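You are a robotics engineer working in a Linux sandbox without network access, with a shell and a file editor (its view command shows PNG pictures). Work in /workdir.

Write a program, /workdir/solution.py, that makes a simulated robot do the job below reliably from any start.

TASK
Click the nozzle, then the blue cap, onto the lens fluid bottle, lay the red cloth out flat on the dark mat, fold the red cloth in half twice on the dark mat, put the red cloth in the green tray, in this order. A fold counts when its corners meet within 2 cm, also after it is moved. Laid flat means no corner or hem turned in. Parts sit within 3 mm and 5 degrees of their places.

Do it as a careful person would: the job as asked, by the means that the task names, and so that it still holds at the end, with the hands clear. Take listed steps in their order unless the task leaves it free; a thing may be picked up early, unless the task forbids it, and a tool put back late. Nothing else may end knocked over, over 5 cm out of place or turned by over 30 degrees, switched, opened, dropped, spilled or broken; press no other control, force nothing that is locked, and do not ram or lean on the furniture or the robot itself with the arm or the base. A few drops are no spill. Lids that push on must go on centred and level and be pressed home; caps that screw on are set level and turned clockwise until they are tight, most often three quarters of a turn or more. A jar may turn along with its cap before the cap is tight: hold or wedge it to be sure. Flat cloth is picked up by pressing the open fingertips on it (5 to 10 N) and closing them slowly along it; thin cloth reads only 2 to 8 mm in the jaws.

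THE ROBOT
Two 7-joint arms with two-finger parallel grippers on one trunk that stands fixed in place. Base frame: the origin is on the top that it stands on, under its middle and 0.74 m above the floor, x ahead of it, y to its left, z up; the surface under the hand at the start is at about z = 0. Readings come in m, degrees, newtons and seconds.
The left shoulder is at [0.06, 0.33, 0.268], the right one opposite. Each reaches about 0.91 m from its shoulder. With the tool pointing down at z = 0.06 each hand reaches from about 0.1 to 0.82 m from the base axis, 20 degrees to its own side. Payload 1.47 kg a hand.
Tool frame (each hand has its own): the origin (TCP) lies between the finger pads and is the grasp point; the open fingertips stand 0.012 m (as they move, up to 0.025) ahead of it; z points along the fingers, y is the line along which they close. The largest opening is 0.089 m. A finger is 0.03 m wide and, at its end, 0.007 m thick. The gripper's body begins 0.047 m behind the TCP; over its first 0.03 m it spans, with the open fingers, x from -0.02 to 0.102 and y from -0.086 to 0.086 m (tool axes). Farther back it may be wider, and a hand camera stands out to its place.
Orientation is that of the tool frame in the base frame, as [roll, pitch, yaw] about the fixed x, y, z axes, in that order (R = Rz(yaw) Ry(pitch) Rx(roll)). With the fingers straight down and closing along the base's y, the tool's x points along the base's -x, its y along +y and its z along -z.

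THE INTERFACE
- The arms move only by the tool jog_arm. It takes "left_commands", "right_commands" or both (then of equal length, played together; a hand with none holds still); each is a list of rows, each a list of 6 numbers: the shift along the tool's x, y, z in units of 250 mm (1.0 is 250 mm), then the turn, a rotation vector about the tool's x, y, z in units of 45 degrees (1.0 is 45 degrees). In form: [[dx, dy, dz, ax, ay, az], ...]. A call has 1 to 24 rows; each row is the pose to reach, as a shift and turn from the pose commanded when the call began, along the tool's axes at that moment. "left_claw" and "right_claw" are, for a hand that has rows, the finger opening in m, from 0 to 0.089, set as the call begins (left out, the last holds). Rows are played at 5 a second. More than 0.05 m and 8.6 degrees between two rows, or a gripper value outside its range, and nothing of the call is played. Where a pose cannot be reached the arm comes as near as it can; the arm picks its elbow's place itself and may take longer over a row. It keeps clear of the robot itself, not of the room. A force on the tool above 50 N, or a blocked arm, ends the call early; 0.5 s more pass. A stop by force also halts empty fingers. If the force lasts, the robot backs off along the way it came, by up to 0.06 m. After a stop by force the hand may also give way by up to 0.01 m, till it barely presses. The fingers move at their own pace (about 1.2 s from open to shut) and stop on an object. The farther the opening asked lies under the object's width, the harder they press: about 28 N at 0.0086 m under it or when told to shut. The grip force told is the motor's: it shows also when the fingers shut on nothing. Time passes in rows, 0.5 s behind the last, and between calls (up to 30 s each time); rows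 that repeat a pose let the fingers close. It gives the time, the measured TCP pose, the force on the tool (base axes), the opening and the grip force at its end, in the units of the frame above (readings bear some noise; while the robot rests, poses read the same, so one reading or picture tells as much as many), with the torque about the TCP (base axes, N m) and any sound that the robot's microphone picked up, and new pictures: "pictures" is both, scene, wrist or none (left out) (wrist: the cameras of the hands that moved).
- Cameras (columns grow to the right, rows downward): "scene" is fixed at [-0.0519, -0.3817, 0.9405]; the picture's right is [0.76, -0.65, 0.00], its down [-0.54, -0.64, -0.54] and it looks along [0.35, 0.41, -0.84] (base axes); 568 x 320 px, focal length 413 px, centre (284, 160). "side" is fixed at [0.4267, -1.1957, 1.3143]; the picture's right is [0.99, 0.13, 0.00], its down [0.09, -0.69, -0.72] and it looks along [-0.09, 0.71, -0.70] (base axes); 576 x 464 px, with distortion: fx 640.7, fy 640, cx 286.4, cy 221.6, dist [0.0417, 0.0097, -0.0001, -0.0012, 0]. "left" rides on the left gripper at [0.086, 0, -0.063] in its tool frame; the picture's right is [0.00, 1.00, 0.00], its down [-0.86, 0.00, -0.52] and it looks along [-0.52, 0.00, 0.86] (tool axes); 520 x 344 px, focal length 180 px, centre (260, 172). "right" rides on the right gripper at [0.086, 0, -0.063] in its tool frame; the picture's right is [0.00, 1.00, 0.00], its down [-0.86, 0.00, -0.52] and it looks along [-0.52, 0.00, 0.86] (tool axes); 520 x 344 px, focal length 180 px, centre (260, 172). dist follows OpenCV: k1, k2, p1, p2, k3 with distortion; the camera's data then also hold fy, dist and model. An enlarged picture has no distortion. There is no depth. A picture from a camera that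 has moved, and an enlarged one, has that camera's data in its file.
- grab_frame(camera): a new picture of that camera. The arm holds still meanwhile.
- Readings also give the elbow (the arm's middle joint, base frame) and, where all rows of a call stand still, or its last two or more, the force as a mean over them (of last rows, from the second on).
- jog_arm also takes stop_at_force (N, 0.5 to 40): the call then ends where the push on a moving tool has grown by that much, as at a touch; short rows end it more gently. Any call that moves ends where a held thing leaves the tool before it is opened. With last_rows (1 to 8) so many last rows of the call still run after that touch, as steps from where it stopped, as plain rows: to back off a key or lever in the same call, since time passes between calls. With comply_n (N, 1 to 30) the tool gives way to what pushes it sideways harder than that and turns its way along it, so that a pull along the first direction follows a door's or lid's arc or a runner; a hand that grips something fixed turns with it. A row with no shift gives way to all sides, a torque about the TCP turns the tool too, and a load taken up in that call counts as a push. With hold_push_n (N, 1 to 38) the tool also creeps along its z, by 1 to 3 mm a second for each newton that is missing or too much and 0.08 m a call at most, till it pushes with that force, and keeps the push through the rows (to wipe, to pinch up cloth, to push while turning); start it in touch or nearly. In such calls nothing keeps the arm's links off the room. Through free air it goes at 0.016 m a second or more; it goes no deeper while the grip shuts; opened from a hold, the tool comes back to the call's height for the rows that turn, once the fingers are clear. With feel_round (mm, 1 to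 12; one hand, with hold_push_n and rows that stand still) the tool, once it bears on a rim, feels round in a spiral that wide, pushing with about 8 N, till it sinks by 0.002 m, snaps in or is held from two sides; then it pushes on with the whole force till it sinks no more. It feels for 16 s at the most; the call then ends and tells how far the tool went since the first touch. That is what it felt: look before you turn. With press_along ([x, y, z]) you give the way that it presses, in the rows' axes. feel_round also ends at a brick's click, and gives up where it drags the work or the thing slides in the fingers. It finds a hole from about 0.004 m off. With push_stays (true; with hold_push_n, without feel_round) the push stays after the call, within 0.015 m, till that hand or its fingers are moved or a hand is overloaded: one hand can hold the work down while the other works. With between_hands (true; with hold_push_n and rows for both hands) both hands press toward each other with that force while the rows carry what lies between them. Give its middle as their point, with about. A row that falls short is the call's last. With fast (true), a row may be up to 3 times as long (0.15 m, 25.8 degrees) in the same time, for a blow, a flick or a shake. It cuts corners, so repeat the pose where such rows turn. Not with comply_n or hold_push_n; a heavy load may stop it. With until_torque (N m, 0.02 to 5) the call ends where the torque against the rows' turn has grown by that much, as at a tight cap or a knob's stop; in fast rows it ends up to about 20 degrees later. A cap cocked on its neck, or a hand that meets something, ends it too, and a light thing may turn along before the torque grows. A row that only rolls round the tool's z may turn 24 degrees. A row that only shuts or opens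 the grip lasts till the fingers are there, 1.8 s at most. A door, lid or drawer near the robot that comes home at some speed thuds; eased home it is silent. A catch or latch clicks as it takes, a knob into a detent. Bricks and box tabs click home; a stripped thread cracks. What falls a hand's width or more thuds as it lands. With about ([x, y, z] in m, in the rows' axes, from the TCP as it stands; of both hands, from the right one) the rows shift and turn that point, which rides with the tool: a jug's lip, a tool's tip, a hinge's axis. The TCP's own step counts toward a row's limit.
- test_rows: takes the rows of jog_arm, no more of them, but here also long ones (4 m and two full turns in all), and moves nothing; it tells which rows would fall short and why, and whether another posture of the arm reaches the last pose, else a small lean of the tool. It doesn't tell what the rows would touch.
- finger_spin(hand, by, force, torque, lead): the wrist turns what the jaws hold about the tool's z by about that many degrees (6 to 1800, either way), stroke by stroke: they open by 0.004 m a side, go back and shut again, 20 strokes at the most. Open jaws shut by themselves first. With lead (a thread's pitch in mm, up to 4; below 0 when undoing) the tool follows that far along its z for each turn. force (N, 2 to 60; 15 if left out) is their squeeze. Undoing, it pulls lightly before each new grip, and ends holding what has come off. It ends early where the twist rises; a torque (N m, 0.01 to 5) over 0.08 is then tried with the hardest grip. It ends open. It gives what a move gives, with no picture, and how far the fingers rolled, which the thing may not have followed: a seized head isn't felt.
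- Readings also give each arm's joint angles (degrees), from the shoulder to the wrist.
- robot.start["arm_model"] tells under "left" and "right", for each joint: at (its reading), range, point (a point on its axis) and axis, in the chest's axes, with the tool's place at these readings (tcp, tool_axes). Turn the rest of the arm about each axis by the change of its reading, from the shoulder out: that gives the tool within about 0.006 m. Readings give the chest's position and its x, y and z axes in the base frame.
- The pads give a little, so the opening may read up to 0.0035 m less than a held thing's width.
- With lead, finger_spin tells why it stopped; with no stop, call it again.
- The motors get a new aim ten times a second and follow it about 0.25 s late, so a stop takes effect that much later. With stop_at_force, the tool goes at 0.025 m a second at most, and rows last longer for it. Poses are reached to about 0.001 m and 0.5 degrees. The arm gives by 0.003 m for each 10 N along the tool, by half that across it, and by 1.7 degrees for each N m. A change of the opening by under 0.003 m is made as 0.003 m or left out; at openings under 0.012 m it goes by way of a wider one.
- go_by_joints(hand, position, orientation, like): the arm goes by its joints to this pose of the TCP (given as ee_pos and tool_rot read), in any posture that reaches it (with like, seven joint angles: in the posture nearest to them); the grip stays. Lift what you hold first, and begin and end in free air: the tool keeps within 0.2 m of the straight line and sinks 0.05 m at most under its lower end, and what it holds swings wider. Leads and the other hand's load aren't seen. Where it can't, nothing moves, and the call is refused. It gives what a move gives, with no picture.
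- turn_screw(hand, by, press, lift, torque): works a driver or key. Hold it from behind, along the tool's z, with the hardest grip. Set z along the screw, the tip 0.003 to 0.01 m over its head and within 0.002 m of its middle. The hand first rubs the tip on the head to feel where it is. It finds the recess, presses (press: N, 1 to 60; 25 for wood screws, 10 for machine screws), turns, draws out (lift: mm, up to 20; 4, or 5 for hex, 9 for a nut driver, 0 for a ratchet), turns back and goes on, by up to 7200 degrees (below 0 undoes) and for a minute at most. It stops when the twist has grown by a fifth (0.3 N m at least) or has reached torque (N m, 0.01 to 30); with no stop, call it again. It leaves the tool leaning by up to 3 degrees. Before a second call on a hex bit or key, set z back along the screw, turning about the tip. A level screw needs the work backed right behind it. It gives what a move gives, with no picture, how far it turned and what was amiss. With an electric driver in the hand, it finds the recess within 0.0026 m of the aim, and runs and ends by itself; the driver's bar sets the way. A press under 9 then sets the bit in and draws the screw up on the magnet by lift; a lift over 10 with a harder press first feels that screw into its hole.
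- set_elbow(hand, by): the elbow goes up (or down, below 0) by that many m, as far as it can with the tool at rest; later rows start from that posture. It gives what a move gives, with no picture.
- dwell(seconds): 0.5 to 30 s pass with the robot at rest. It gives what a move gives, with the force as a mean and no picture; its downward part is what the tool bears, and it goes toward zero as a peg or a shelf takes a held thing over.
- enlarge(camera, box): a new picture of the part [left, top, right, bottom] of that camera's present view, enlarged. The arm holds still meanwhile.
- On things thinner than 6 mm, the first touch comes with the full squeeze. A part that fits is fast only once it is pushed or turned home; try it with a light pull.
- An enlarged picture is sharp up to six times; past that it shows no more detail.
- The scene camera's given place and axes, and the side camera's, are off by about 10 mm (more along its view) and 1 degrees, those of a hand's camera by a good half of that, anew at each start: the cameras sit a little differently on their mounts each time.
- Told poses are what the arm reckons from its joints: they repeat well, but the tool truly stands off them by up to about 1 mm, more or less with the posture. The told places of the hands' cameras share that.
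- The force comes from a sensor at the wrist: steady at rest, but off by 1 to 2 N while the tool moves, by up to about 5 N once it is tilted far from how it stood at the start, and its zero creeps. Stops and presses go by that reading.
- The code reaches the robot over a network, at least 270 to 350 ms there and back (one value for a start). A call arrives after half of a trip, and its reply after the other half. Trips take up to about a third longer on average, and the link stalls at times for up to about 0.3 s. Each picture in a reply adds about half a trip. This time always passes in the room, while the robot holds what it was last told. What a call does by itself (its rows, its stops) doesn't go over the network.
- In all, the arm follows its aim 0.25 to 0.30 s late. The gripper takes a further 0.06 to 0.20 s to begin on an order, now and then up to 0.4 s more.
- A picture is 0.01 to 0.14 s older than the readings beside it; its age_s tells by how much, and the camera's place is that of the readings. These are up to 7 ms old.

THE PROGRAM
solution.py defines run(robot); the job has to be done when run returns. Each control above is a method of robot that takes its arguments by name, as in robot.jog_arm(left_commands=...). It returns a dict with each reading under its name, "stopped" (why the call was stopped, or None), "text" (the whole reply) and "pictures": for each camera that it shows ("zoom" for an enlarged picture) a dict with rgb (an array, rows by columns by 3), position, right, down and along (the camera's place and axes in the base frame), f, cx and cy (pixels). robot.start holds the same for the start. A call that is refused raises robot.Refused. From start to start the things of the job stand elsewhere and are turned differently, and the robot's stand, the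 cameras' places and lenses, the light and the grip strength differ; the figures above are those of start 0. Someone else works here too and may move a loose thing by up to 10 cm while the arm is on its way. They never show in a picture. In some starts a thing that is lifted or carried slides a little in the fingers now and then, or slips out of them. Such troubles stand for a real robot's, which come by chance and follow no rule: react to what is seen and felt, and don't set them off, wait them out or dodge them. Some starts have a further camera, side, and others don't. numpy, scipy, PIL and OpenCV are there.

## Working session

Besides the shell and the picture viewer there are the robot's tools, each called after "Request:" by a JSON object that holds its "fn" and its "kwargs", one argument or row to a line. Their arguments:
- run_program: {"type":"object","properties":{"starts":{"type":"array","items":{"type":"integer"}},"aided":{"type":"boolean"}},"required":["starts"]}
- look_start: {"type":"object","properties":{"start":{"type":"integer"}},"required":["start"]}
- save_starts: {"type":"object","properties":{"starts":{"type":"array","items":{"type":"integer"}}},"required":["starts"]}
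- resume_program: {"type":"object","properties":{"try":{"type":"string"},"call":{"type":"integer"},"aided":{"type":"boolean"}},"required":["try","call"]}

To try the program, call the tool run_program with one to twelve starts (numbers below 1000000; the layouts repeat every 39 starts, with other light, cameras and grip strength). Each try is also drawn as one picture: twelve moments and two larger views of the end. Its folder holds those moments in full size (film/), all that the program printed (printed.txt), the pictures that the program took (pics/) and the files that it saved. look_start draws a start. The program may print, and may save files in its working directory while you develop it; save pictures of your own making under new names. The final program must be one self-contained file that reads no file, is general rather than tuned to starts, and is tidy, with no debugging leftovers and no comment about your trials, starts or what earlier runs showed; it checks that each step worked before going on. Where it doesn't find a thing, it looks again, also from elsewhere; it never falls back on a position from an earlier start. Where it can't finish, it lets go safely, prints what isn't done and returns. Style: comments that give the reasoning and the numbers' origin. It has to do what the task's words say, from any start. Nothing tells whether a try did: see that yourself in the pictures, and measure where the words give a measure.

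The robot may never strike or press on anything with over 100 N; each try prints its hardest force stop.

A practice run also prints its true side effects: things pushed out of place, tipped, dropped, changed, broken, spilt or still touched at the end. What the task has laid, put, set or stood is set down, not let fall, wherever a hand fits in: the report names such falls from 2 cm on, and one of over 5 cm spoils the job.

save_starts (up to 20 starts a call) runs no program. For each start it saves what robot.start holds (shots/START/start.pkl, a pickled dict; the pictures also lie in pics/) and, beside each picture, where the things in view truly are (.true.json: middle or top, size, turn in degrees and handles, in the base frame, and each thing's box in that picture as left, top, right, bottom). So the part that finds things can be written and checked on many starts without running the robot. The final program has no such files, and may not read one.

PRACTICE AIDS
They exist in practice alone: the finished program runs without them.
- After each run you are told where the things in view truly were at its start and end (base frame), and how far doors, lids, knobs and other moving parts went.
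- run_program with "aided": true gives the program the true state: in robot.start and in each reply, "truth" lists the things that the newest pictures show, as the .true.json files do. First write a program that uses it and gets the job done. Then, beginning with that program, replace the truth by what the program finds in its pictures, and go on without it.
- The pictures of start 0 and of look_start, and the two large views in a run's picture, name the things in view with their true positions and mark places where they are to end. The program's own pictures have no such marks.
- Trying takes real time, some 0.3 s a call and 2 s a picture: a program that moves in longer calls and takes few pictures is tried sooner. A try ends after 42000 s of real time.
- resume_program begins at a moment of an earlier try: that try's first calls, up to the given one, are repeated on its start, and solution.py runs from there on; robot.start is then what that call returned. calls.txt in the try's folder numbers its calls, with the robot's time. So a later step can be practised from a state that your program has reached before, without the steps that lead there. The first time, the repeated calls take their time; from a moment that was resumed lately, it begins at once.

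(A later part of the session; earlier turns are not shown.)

```bash
cd /workdir && wc -l dev/*.py && cat build.sh
```

```text
    37 dev/aid.py
    13 dev/aid2.py
    33 dev/aid3.py
   347 dev/assemble.py
   344 dev/assemble_v4.py
   147 dev/bench.py
   126 dev/bench_v4.py
   229 dev/cloth.py
   176 dev/cloth_v2.py
   184 dev/cloth_v3.py
   179 dev/cloth_v4.py
   208 dev/cloth_v5.py
   213 dev/cloth_v6.py
   207 dev/cloth_v7.py
   218 dev/cloth_v8.py
   187 dev/clothsee.py
   152 dev/clothsee_v1.py
   150 dev/clothsee_v2.py
   173 dev/clothsee_v3.py
    40 dev/devtools.py
    23 dev/e1.py
    24 dev/e2.py
    24 dev/e3.py
    18 dev/e4.py
   457 dev/flatten.py
   457 dev/flatten_v10.py
   284 dev/flatten_v2.py
   302 dev/flatten_v4.py
   319 dev/flatten_v5.py
   363 dev/flatten_v6.py
   370 dev/flatten_v7.py
   388 dev/flatten_v8.py
   412 dev/flatten_v9.py
   291 dev/fold.py
    86 dev/fold2x.py
   281 dev/fold_v10.py
   281 dev/fold_v11.py
   273 dev/fold_v12.py
   264 dev/fold_v13.py
   173 dev/fold_v2.py
   193 dev/fold_v3.py
   247 dev/fold_v4.py
   256 dev/fold_v5.py
   251 dev/fold_v6.py
   247 dev/fold_v7.py
   265 dev/fold_v8.py
   248 dev/fold_v9.py
    96 dev/hooks.py
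    92 dev/lib0.py
    64 dev/main.py
    60 dev/main_v1.py
    64 dev/main_v2.py
    65 dev/main_v3.py
   233 dev/motion.py
   215 dev/motion_v4.py
   410 dev/old_cloth.py
    34 dev/r10.py
    17 dev/r11.py
    46 dev/r12.py
     9 dev/r13.py
    26 dev/r14.py
    57 dev/r15.py
    48 dev/r16.py
    34 dev/r17.py
    37 dev/r18.py
    42 dev/r19.py
    52 dev/r20.py
    78 dev/r21.py
     2 dev/r22.py
    40 dev/r23.py
    28 dev/r24.py
    44 dev/r25.py
    45 dev/r26.py
    25 dev/r27.py
    27 dev/r28.py
    26 dev/r29.py
    20 dev/r30.py
    34 dev/r31.py
    41 dev/r32.py
    56 dev/r33.py
     1 dev/r34.py
     3 dev/r6.py
     9 dev/r7.py
    27 dev/r8.py
    43 dev/r9.py
    21 dev/res.py
    20 dev/res2.py
    78 dev/space.py
    75 dev/space_v4.py
   137 dev/things.py
   226 dev/vision.py
    37 dev/x1.py
    18 dev/x2.py
    34 dev/x3.py
    56 dev/x4.py
   133 dev/x5.py
   110 dev/x6.py
    69 dev/x7.py
    34 dev/xbase.py
 13458 total
#!/bin/sh
# ./build.sh rNN  -> dev build;  ./build.sh clean -> final build
cd /workdir; f=""; for p in motion vision space clothsee things bench assemble cloth flatten fold main; do f="$f dev/$p.py"; done
if [ "$1" = clean ]; then cat $f | grep -v '#DEV' | sed -e 's/view(tag=[^)]*)/view()/' -e 's/def view(self, tag="")/def view(self)/' > solution.py; python3 tools/names.py solution.py all
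else for p in devtools aid3 hooks "$@"; do f="$f dev/$p.py"; done; cat $f > solution.py; python3 tools/names.py solution.py; fi
python3 -m py_compile solution.py
```

```bash
cd /workdir && cat dev/fold.py dev/main.py
```

```text
class Folder(ClothWork):
    """Folds the flat cloth twice and takes it to the tray.

    Each fold pinches the middle line at both ends and lifts it: the halves then hang face to face,
    corner on corner, and are drawn down onto the mat together.
    """

    def __init__(self, bench):
        super().__init__(bench)
        self.loose = []     # where the cloth's own corners lie while it is folded

    @staticmethod
    def fold_path(grips, ridge, end, layers, tilt):
        """Two-hand poses that lift a pinched ridge, turn it to an azimuth and lay it down at `end`.

        Where the layers bend out of the jaws, the upper ones take the shorter way and so stick out
        behind. The fingers are therefore tilted back, which lessens that bend: for four layers all
        the way, for two only at the end.
        """
        way, turn, middle = heading(ridge - 90), wrap(ridge - bearing(grips)), midpoint(grips)
        hang = [swung(grips, middle + (end - way * 0.235 - middle) * t, 0.178, turn * t) for t in np.linspace(0, 1, 5)]
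        # The cloth lies 3 mm thick a layer at its bend, and fingers that have bitten deeper need room too.
        low = 0.003 * layers + (FINGERTIP - grips["right"].z) * np.cos(np.radians(tilt))
        # The ridge's distance before its last place, and its height; the halves hang 0.148 m under it.
        steps = ((0.235, 0.165), (0.225, 0.132), (0.16, 0.112), (0.065, low + 0.026), (0.022, low + 0.002))
        lay = [swung(grips, end - way * before, height, turn, tilt * (layers > 2 or before < 0.1)) for before, height in steps]
        # Going on a little with the jaws ajar, the rear finger brushes the ridge down.
        return hang, lay, {hand: pose.but(xy=pose.xy + way * 0.037, z=pose.z + 0.004) for hand, pose in lay[-1].items()}

    def lay_fold(self, grips, ridge, end, layers, tilt):
        bench, way = self.bench, heading(ridge - 90)
        hang, lay, brush = self.fold_path(grips, ridge, end, layers, tilt)
        self.carry(hang + lay[:1], speed=0.1, turn=28, rest=3)
        offsets(self, "hung", way)  #DEV
        self.carry(lay[1:], speed=0.12, turn=30, rest=1)
        offsets(self, "laid", way)  #DEV
        bench.stay(HANDS, 2, claw=0.022)
        bench.move(by_hand([brush, carried(brush, midpoint(brush), 0.09)]), speed=0.08)
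        bench.move(above(carried(hang[-1], midpoint(brush) - way * 0.04, CLEAR)))
        offsets(self, "released", way)  #DEV
        self.room.things["cloth"] = end - way * SIDE / 4
        return way

    def strip_places(self):
        """Ridge azimuths and places for the first fold that keep the strip on the mat and free, best first."""
        mat, places = self.room.mat, []
        # The strip is left aslant, so that for the second fold the hands stand side by side.
        for ridge in (105, 115, 125, 133):
            for middle in mat.middle + np.mgrid[-0.04:0.09:0.02, -0.09:0.08:0.02].reshape(2, -1).T:
                strip = Rectangle(middle, ridge, (SIDE, SIDE / 2))
                rim = np.linspace(strip.corners(), np.roll(strip.corners(), 1, axis=0), 6)
                if mat.outside(rim).max() < -0.015 and self.room.tray.outside(rim).min() > 0.025 \
                        and strip.outside(self.room.things["bottle"]) > 0.06:
                    places.append((dist(middle, (0.41, 0.14)) + abs(ridge - 125) / 300, ridge, middle))
        return [(ridge, middle + heading(ridge - 90) * SIDE / 4) for _, ridge, middle in sorted(places, key=lambda p: p[0])]

    def plan_strip(self, shape, tilt):
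        """Grips, ridge azimuth and place for the first fold, or None."""
        grips = []
        for side in range(4):
            start, end = shape.middle_line(side)
            across = unit(end - start)
            ends = (end - across * 0.015, start + across * 0.015)
            for flips in ((0, 180), (180, 180), (0, 0), (180, 0)):
                poses = {hand: astride(hand, xy, azimuth(across) + flip) for hand, xy, flip in zip(HANDS, ends, flips)}
                if abs(wrap(azimuth(across) - 115)) < 70 and self.grip_room(poses) > 0.002:
                    grips.append(poses)
        for ridge, end in self.strip_places():
            for poses in sorted(grips, key=lambda poses: abs(wrap(bearing(poses) - ridge))):
                hang, lay, brush = self.fold_path(poses, ridge, end, 2, tilt)
                if all(self.path_room([step]) > 0.001 for step in (brush, lay[0], lay[2], hang[0])):
                    return poses, ridge, end
        return None

    def fold_once(self, shape):
        """Fold the flat cloth to a strip; returns the direction of its closed edge, or None."""
        for tilt in (35, 20, 0):
            plan = self.plan_strip(shape, tilt)
            if plan is not None:
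                break
        else:
            return None
        poses, ridge, end = plan
        LOG("FOLD1", ridge, end, round(bearing(poses)), "tilt", tilt); sort_corners(self, shape, poses)  #DEV
        mark(self, [p.xy for p in poses.values()], "fold1")  #DEV
        if not self.take_ridge(poses):
            return None
        self.room.ridge = float(np.clip(min(map(self.bench.opening, HANDS)), 0.0018, 0.0024))
        self.carry([carried(poses, midpoint(poses), 0.10)], speed=0.1, rest=1)
        return self.lay_fold(carried(poses, midpoint(poses), FINGERTIP, wider=0.003), ridge, end, 2, tilt)

    def take_ridge(self, poses):
        """Pinch with both hands until each holds a ridge.

        From 6 mm on, a piece of cloth is wedged flat across the jaws. The hands try again on the very
        spot, where the cloth has a crease by then; a new look would only add another beside it.
        """
        bench, push = self.bench, 7
        self.hover(poses)
        for _ in range(4):
            self.set_on(poses, RIDGE)
            bench.stay(HANDS, 3, hold_push_n=push)
            self.draw_in(poses, push)
            if len(self.shut(HANDS)) < 2:
                push = min(push + 4, 15)
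            elif max(map(bench.opening, HANDS)) < 0.006:
                return True
            self.let_out(HANDS, opening=RIDGE + 0.004)
        self.withdraw(HANDS)
        return False

    def catch_inner(self, grips):
        """Let the right hand take hold anew in the air, deeper, so that it has the inner layer too.

        With the ridge sloping by 52 degrees the layers hang from the left hand in balance, one
        inside the other, and stay so when the right hand opens.
        """
        bench, middle = self.bench, midpoint(upright(grips))
        deeper = {**grips, "right": grips["right"].but(z=FINGERTIP - 0.021)}

        def room(place):
            return min(0.006, *(self.path_room([swung(poses, *place, slope=52)]) for poses in (grips, deeper)))

        place = max(((middle + (x, y), 0.19, turn) for turn in (0, 15, 30) for x in (0, 0.05) for y in (0, -0.05, -0.1)), key=room)
        LOG("REGRIP room %.3f" % room(place), place[0] - middle, place[2])  #DEV
        # The ridge slopes as it rises, so that the inner layer never hangs out of balance.
        rise = [swung(grips, middle, height, slope=slope) for height, slope in ((0.048, 22), (0.067, 45))]
        self.carry(rise + [swung(grips, *place, slope=52)], speed=0.1, turn=25, rest=2)
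        offsets(self, "sloped", heading(bearing(grips) - 90))  #DEV
        for _ in range(3):
            if not self.holding(["left"]):
                break
            bench.stay(["right"], 3, claw=0.052)
            self.carry([swung(deeper, *place, slope=52)], speed=0.06, rest=1)
            bench.stay(["right"], 2, claw=0.0)
            LOG("PINCH", [("right", bench.opening("right"))]); offsets(self, "caught", heading(bearing(grips) - 90))  #DEV
            if bench.opening("right") < 0.006:
                break
        return deeper

    def plan_packet(self, poses, tilt):
        """Ridge azimuth and place for the second fold, so that the packet faces a free way to the tray."""
        mat, tray, options = self.room.mat, self.room.tray, []
        for ridge in range(-10, 50, 5):
            way = heading(ridge - 90)
            for middle in mat.middle + np.mgrid[-0.10:0.14:0.03, -0.15:0.12:0.03].reshape(2, -1).T:
                packet = Rectangle(middle, ridge, (SIDE / 2, SIDE / 2))
                end, course = middle + way * SIDE / 4, azimuth(tray.middle - middle)
                route = np.linspace(middle - way * 0.12, tray.middle, 12)
                if mat.outside(packet.corners()).max() > -0.015 or tray.outside(end) < 0.09 or mat.outside(route[0]) > 0:
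                    continue
                near = np.linalg.norm(route - self.room.things["bottle"], axis=1).min()
                cost = abs(wrap(course - azimuth(way))) + 0.5 * abs(wrap(course - tray.yaw, 90)) \
                    + 40 * dist(middle, tray.middle) + 2000 * max(0, 0.14 - near) + 1.3 * max(0, 25 - ridge)
                options.append((cost, ridge, end))
        least = min(0.002, self.grip_room(poses) - 0.001)
        for cost, ridge, end in sorted(options, key=lambda option: option[0]):
            hang, lay, brush = self.fold_path(poses, ridge, end, 4, tilt)
            if all(self.path_room([step]) > least for step in [brush] + lay[::-1] + hang):
                LOG("PACKET cost %.0f" % cost, ridge, end, "turn %.0f" % wrap(azimuth(tray.middle - end) - ridge + 90), "tilt", tilt)  #DEV
                return ridge, end, 4, tilt
        return None

    def strip_grips(self, shape, closed):
        """(room, grips) across the strip's middle: the left hand at its closed edge, the right at its open one."""
        hem, edge = shape.middle_line(self.closed_side(shape, closed))
        across, options = unit(edge - hem), []
        for lean, flip in np.ndindex(6, 2):
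            # The hands stand only 0.14 m apart, so the left one leans away.
            poses = {"left": astride("left", edge - across * 0.015, azimuth(across), -across * (2 + 4 * lean)),
                     "right": astride("right", hem + across * 0.014, azimuth(across) + 180 * flip)}
            room = self.grip_room(poses)
            options.append((min(room, 0.008) - lean / 1000 + flip / 2000, room, poses))
        return max(options, key=lambda option: option[0])[1:]

    def fold_again(self, shape, closed):
        """Fold the strip to a packet; returns the direction of the new closed edge, or None if the grip was poor."""
        room, poses = self.strip_grips(shape, closed)
        plan = next(filter(None, (self.plan_packet(poses, tilt) for tilt in (40, 25, 15, 0))), None)
        LOG("FOLD2", "room %.3f" % room, "lean", [p.lean.round() for p in poses.values()], "ridge %.0f" % bearing(poses)); sort_corners(self, shape, poses)  #DEV
        if room < -0.003 or plan is None:
            raise Setback("the hands have no room at the strip")
        mark(self, [p.xy for p in poses.values()], "fold2")  #DEV
        if not self.take_ridge(poses):
            return None
        OUT.append("w%.0f" % (1e4 * self.bench.opening("right")))  #DEV
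        # Often the jaws squeeze the inner layer out of the ridge at the open edge; the opening tells.
        # With both layers in them they read nearly twice as much as with one.
        if self.bench.opening("right") < 1.7 * self.room.ridge:
            poses = self.catch_inner(poses)
        else:
            self.carry([carried(poses, midpoint(poses), 0.085)], speed=0.08, rest=1)
        return self.lay_fold(poses, *plan)

    def view_strip(self, closed):
        shape = self.view(tag="strip")
        self.loose = list(np.roll(shape.corners, -self.closed_side(shape, closed), axis=0)[2:])
        return shape

    def view_packet(self, front):
        shape = self.view(tag="packet")
        # The hems that the right hand held lie on the packet's right side, as it faces forward.
        self.loose = [min(shape.corners, key=lambda corner: corner @ (front + left_of(front)))]
        return shape

    def fold_twice(self, shape):
        """Fold the flat cloth to a packet; returns its shape and the direction of its closed edge."""
        self.loose = []
        closed = self.fold_once(shape)
        if closed is None:
            raise Setback("the first fold could not be picked up")
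        for count in range(3):
            shape = self.view_strip(closed)
            result(self, shape, "strip" if count == 0 else "again")  #DEV
            if not shape.is_strip(0.004 if count else 0.0):
                raise Setback("the first fold is askew")
            try:
                front = self.fold_again(shape, closed)
            except Setback as setback:
                print("Trying again:", setback)
                continue
            if front is not None:
                return self.view_packet(front), front
        raise Setback("the strip could not be picked up")

    @staticmethod
    def closed_side(shape, front):
        return max(range(4), key=lambda side: unit(np.diff(shape.lane(side, 0.5), axis=0)[0]) @ front)

    def tray_path(self, grip, front, length, tilt):
        """Poses that draw a packet, held at its front and so long behind the grip, low over the tray's rim."""
        tray, way = self.room.tray, unit(self.room.tray.middle - grip.xy)
        turn, path = wrap(azimuth(way) - azimuth(front)), []
        for xy in np.linspace(grip.xy, tray.middle + way * (length / 2 - 0.018), 16)[1:]:
            # Lower than 0.08 m the packet snags on the rim and takes the light tray along.
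            run, coming = dist(xy, grip.xy), (xy - tray.middle) @ way < 0
            z = min(0.05 + run * 0.6, np.interp(tray.outside(xy), (-0.1, -0.04), (0.05, 0.10)) if coming else 0.05)
            pose = Pose(xy, z, grip.yaw + turn * (1 - np.exp(-run / 0.1)))
            path.append(self.room.off_wall("right", tipped(pose, -way * tilt * min(run / 0.15, 1), z - FINGERTIP)))
        return path[:-1] + [path[-1].but(z=path[-1].z - 0.005)], way

    def to_tray(self, shape, front, depth=0.02):
        """Take the packet by the middle of its closed edge and draw it into the tray; returns that way, or None."""
        bench, hand = self.bench, "right"
        back, edge = shape.lane(self.closed_side(shape, front), 0.5)
        front = unit(edge - back)
        first, last = shape.span(back, edge)
        opening, options = 0.03, []
        for turn, tilt in itertools.product((90, -90), (35, 20, 0)):
            # One finger stands off the cloth and scoops the edge up against the other, which stays where it is.
            pose = astride(hand, back + front * (last - depth + opening / 2), azimuth(front) + turn, -front * 10)
            shut = pose.but(xy=pose.xy - front * (opening - 0.0055) / 2)
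            path, way = self.tray_path(shut, front, (shut.xy - back) @ front - first, tilt)
            room = min(self.room.margin({hand: step}) for step in [pose] + path)
            options.append((min(room, 0.003) + room / 100 + tilt / 20000, room, pose, shut, path, way, tilt))
        _, room, pose, shut, path, way, tilt = max(options, key=lambda option: option[0])
        mark(self, [pose.xy], "carry"); LOG("CARRY room %.3f" % room, "tilt", tilt, "lean", path[-1].lean)  #DEV
        if room < -0.005:
            return None
        offsets(self, "c0", front)  #DEV
        self.hover({hand: pose})
        self.set_on({hand: pose}, opening, 0.018)
        bench.stay([hand], 2, hold_push_n=4)
        for share in (0.5, 1.0):
            bench.move({hand: pose.toward(shut, share).but(z=bench.aim[hand].z)},
                       rest=1, hold_push_n=4, claw=opening - share * (opening - 0.0055))
        if not self.shut([hand]):
            self.unpinch([hand])
            return None
        offsets(self, "c1", front)  #DEV
        self.carry([{hand: step} for step in path], speed=0.06, rest=1)
        offsets(self, "c2", way)  #DEV
        bench.stay([hand], 2, claw=0.022)
        clear = path[-1].but(xy=path[-1].xy + way * 0.02, z=path[-1].z + 0.002)
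        bench.move({hand: [self.room.off_wall(hand, step) for step in (clear, clear.but(z=CLEAR, lean=(0, 0)))]}, speed=0.1)
        offsets(self, "c3", way)  #DEV
        self.room.things["cloth"] = path[-1].xy - way * 0.06
        return way

    def stow(self, shape, front):
        """Put the packet in the tray; returns its shape there."""
        self.bench.find_tray()
        for depth in (0.02, 0.026, 0.032):
            way = self.to_tray(shape, front, depth)
            shape = self.view_packet(front if way is None else way)
            if way is not None:
                result(self, shape, "tray")  #DEV
                return shape
        raise Setback("the packet could not be picked up")


def cloth_into_tray(bench, done):
    """Lay the cloth flat, fold it and stow it. A fold that comes out askew is opened and made anew."""
    flattener, folder = Flattener(bench), Folder(bench)
    for _ in range(10):
        del done[2:]
        shape = flattener.lay_flat(folder.loose)
        done.append(STEPS[2])
        result(folder, shape, "flat")  #DEV
        try:
            shape, front = folder.fold_twice(shape)
            result(folder, shape, "packet")  #DEV
            if redo(bench): raise Setback("redo")  #DEV
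            if not shape.is_packet():
                raise Setback("the second fold is askew")
            done.append(STEPS[3])
            shape = folder.stow(shape, front)
            if not shape.is_packet() or bench.room.tray.outside(shape.line).max() > 0.005:
                raise Setback("the packet has slipped on its way to the tray")
            if again(bench): raise Setback("again")  #DEV
            return done.append(STEPS[4])
        except Setback as setback:
            print("Trying again:", setback)
    raise Failed("the cloth's corners would not meet")


def clear_hands(bench):
    """Set down whatever a hand still holds, and take both hands up and aside."""
    for hand in HANDS:
        try:
            if 0.0006 < bench.opening(hand) < 0.03:
                bench.touch(hand, bench.aim[hand])
                bench.stay([hand], 2, claw=0.045)
            bench.rise([hand], max(CLEAR, bench.aim[hand].z))
        except bench.robot.Refused as refusal:
            print(f"The {hand} hand can't rise: {refusal}")
    for hand in HANDS:
        bench.park(hand)


STEPS = ("click the nozzle onto the bottle", "click the blue cap on", "lay the cloth out flat",
         "fold the cloth twice", "put the cloth in the tray")


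def run(robot):
    robot = Spy(robot)  #DEV
    bench, done = Bench(robot), []
    try:
        bench.survey()
        assembler = Assembler(bench)
        for part, step in zip((NOZZLE, CAP), STEPS):
            if skip_assembly(bench): done.append(step); continue  #DEV
            assembler.fit(part)
            check(assembler, "DONE")  #DEV
            done.append(step)
        # The search for the cloth begins on the right hand's side of the table.
        bench.room.things["cloth"] = bench.room.mat.middle + (-0.1, -0.45)
        cloth_into_tray(bench, done)
    except (Failed, robot.Refused) as problem:
        print(f"Stopped: {problem}. Not done: {'; '.join(STEPS[len(done):])}.")
    except Exception: LOG("EXC", traceback.format_exc()); print("BUG")  #DEV
    clear_hands(bench)
    finish(bench)  #DEV
```

```bash
cd /workdir && cat dev/cloth.py
```

```text
# The cloth bends in lengths of about 15 mm. Fingers set this far apart raise a sharp ridge even when
# they stand 7 mm off; from 50 mm a piece may wedge flat across the jaws, and at 34 mm none rises.
RIDGE = 0.043


def midpoint(poses):
    return (poses["left"].xy + poses["right"].xy) / 2


def bearing(poses):
    """Azimuth of the line from the right hand to the left."""
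    return azimuth(poses["left"].xy - poses["right"].xy)


def width(poses):
    return dist(poses["left"].xy, poses["right"].xy)


def carried(poses, middle, z, turn=0.0, wider=0.0):
    """Two hands moved as one body: turned about their middle, which goes to a new place."""
    spin = np.array([heading(turn), left_of(heading(turn))]).T
    offsets = {hand: spin @ (pose.xy - midpoint(poses)) for hand, pose in poses.items()}
    return {hand: Pose(middle + offsets[hand] + unit(offsets[hand]) * wider / 2, z, pose.yaw + turn, spin @ pose.lean)
            for hand, pose in poses.items()}


def tipped(pose, lean, height):
    """The hand leant further about its fingertips, which go to this height."""
    leant = pose.but(lean=pose.lean + lean)
    p = np.array([*(pose.p + FINGERTIP * pose.R[:, 2])[:2], height]) - FINGERTIP * leant.R[:, 2]
    return leant.but(xy=p, z=p[2])


def upright(poses):
    """The hands stood up straight over their fingertips."""
    return {hand: pose.but(xy=pose.xy + FINGERTIP * pose.R[:2, 2], lean=(0, 0)) for hand, pose in poses.items()}


def swung(grips, middle, height, turn=0.0, tilt=0.0, slope=0.0):
    """Two hands that took hold on the table, moved as one body by the point between their fingertips.

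    They slope down toward the right hand, tilt back about the line between them and turn about the vertical.
    """
    line, pivot = bearing(grips), np.append(midpoint(upright(grips)), 0)
    R = Rotation.from_euler("z", line + turn, degrees=True) * Rotation.from_euler("zyx", [-line, -slope, tilt], degrees=True)
    return {hand: Pose.from_matrix(np.append(middle, height) + R.apply(pose.p - pivot), R.as_matrix() @ pose.R, pose.yaw + turn)
            for hand, pose in grips.items()}


def eased(poses):
    """The poses, leant as far as the arms need to reach them and to keep clear of each other."""
    poses = {hand: within_reach(hand, pose) for hand, pose in poses.items()}
    if len(poses) < 2:
        return poses
    # It is the wrist of the arm that is stretched out the more that can keep back.
    hand = "right" if arm_radius("right", poses["right"].xy) > arm_radius("left", poses["left"].xy) - 0.15 else "left"
    pose, other = poses[hand], body(OTHER[hand], poses[OTHER[hand]])
    way = heading(arm_azimuth(hand, pose.xy) + (25 if hand == "right" else -10))
    for lean in range(0, 25, 3):
        leant = tipped(pose, way * lean, pose.z + FINGERTIP * pose.R[2, 2])
        if gap(other, body(hand, leant)) > (0.008 if hand == "right" else 0.025):
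            break
    return {**poses, hand: leant}


def above(poses):
    """Where hands come to their grips and leave them: high over them, and close hands 6 cm farther apart."""
    if len(poses) == 2:
        return eased(carried(poses, midpoint(poses), CLEAR, wider=np.clip(0.27 - width(poses), 0, 0.06)))
    return {hand: within_reach(hand, pose.but(z=CLEAR)) for hand, pose in poses.items()}


def by_hand(steps):
    """A list of steps, each with a pose for every hand at work, as a list of poses for each hand."""
    steps = [eased(step) for step in steps]
    return {hand: [step[hand] for step in steps] for hand in steps[0]}


def strain(poses):
    """A small cost for leaning and for wrists far from the middle of their range, in m of room."""
    return sum(np.linalg.norm(pose.lean) / 5000 + abs(pose.yaw - arm_azimuth(hand, pose.xy)) / 100000
               for hand, pose in poses.items())


class ClothWork:
    """What all work on the cloth needs: seeing it, pinching it and letting it go."""

    def __init__(self, bench):
        self.bench, self.room = bench, bench.room
        self.trail = []

    def view(self, tag=""):
        """The cloth's shape, from above and enlarged."""
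        bench, mat = self.bench, self.room.mat
        around = self.room.things["cloth"]
        for turn in (20, -25, 70, 0):
            hand = "right" if around[1] < mat.middle[1] - 0.24 else "left"
            yaw = arm_azimuth(hand, around) + (turn if hand == "left" else -turn)
            picture = bench.look(hand, around, 0.42, yaw)
            shape = find_cloth(picture, mat, around, 0.4, 0.002)
            if shape is None:
                around = mat.middle if hand == "right" else mat.middle - (0.1, 0.45)
                continue
            around = self.room.things["cloth"] = shape.middle
            if shape.whole:
                break
        if shape is None:
            raise Failed("the red cloth is nowhere in sight")
        picture = bench.close_up(hand, picture, at_height(shape.line, 0.002))
        shape = find_cloth(picture, mat, shape.middle, 0.26) or shape
        label(self, shape, picture, hand, tag)  #DEV
        return shape

    def hover(self, poses):
        """Bring the hands over their grips, first the one with the freer way; a hand with none waits aside."""
        bench, over = self.bench, above(poses)

        def room(hand):
            return gap(body(hand, over[hand]), body(OTHER[hand], bench.aim[OTHER[hand]]))

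        for hand in HANDS:
            if hand not in poses or (len(poses) == 2 and max(map(room, HANDS)) < 0.08):
                bench.park(hand)
        if not all(bench.go(hand, over[hand]) for hand in sorted(over, key=room, reverse=True)):
            raise Setback("a hand could not get over the cloth")

    def set_on(self, poses, opening, thickness=0.012):
        """Set the fingertips, opened so far, on the cloth."""
        low = {hand: pose.but(z=0.05) for hand, pose in poses.items()}
        self.bench.move(low, claw=opening, rest=1)
        if self.shortfall(low) > 0.008:
            self.withdraw(poses)
            raise Setback("a hand could not get down to the cloth")
        for hand, pose in poses.items():
            self.bench.touch(hand, pose, thickness)
        self.trail = [{hand: self.bench.aim[hand].but(z=0.05) for hand in HANDS}]

    def shortfall(self, poses):
        return max(dist(self.bench.aim[hand].p, pose.p) for hand, pose in poses.items())

    def carry(self, steps, **options):
        """Take the held cloth through these steps. If the arms can't, it goes back the way it came and is let go."""
        self.bench.move(by_hand(steps), **options)
        off = [self.shortfall(eased(step)) for step in steps]
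        if off[-1] < 0.012:
            self.trail += steps
            return
        back = [{hand: step[hand] for hand in steps[0]} for step in self.trail + steps[:int(np.argmin(off))]][::-1]
        self.bench.move(by_hand(back), speed=0.12)
        self.unpinch(list(steps[0]))
        raise Setback("the arms could not go all the way with the cloth")

    def nip(self, poses, opening, push, rows):
        """Set the open fingertips on the cloth, press for so many rows, and shut them; returns the hands that hold it."""
        self.set_on(poses, opening)
        if rows:
            self.bench.stay(poses, rows, hold_push_n=push)
        self.bench.stay(poses, 2, hold_push_n=push, claw=0.0055)
        return self.shut(poses)

    def pinch(self, poses, layered=False):
        """Pinch up the cloth under each hand; returns the hands that hold it.

        A hand that gets nothing tries once more: wider, firmer and a little farther in. Where the
        cloth lies in layers, a hand tries until it has the top one alone; a firm push favours that.
        """
        held = self.nip(poses, 0.045, 6, 0)
        empty = {hand: pose.but(xy=pose.xy + 0.007 * unit(self.room.things["cloth"] - pose.xy))
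                 for hand, pose in poses.items() if hand not in held}
        if empty:
            self.nip(empty, 0.06, 9, 2)
        for _ in range(4 * layered):
            thick = {hand: pose for hand, pose in poses.items()
                     if not 0.0006 < self.bench.opening(hand) < 1.12 * self.room.ridge}
            if thick:
                self.let_out(thick, opening=0.049)
                self.nip(thick, 0.045, 12, 3)
        return self.holding(poses)

    def draw_in(self, poses, push, steps=3, start=RIDGE, stop=0.0055):
        """Close the fingers in steps along the cloth, under a push that has built up before."""
        for opening in np.linspace(start, stop, steps + 1)[1:]:
            self.bench.move({hand: pose.but(z=self.bench.aim[hand].z) for hand, pose in poses.items()},
                            rest=1, hold_push_n=push, claw=opening)

    def shut(self, hands):
        self.bench.stay(hands, claw=0.0)
        self.bench.shift(hands, up=0.02, speed=0.1, rest=1)
        LOG("PINCH", [(h, self.bench.opening(h), self.bench.reading[h + "_grasp_force"]) for h in hands])  #DEV
        return self.holding(hands)

    def holding(self, hands):
        # One layer of cloth reads about 1 mm in the jaws.
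        return [hand for hand in hands if self.bench.opening(hand) > 0.0006]

    def let_out(self, hands, way=(0.0, 0.0), opening=0.055):
        """Open under a light push, the rear finger standing still: that draws the ridge out flat again."""
        bench, goals = self.bench, {}
        bench.move({hand: bench.aim[hand].but(z=FINGERTIP + 0.005) for hand in hands}, speed=0.1)
        bench.stay(hands, 2, hold_push_n=5)
        for hand in hands:
            pose = bench.aim[hand]
            jaws = heading(pose.yaw + 90)
            goals[hand] = pose.but(xy=pose.xy + jaws * 0.45 * opening * np.clip(1.6 * jaws @ way, -1, 1))
        bench.move(goals, speed=0.03, rest=2, claw=opening, hold_push_n=5)

    def unpinch(self, hands, way=(0.0, 0.0)):
        self.let_out(hands, way)
        self.withdraw(hands)

    def withdraw(self, hands):
        self.bench.shift(hands, up=0.04, speed=0.1)
        self.bench.move(above({hand: self.bench.aim[hand] for hand in hands}), claw=OPEN)

    def grip_room(self, poses):
        """The least room that the hands have at these grips and on their way down; a hand with none waits aside."""
        waiting = self.bench.parking
        room = self.room.margin({**waiting, **poses})
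        return min(room, self.room.margin({**waiting, **above(poses)}) + 0.005) if room > -0.01 else room

    def path_room(self, steps):
        """The least room that the hands, and the cloth that hangs between them, have along a path."""
        room = []
        for step in steps:
            line = np.linspace(step["left"].xy, step["right"].xy, 12)
            near = np.linalg.norm(line - self.room.things["bottle"], axis=1).min()
            room += [self.room.margin(eased(step)), near - 0.05 if step["left"].z < 0.35 else 1]
        return min(room)
```

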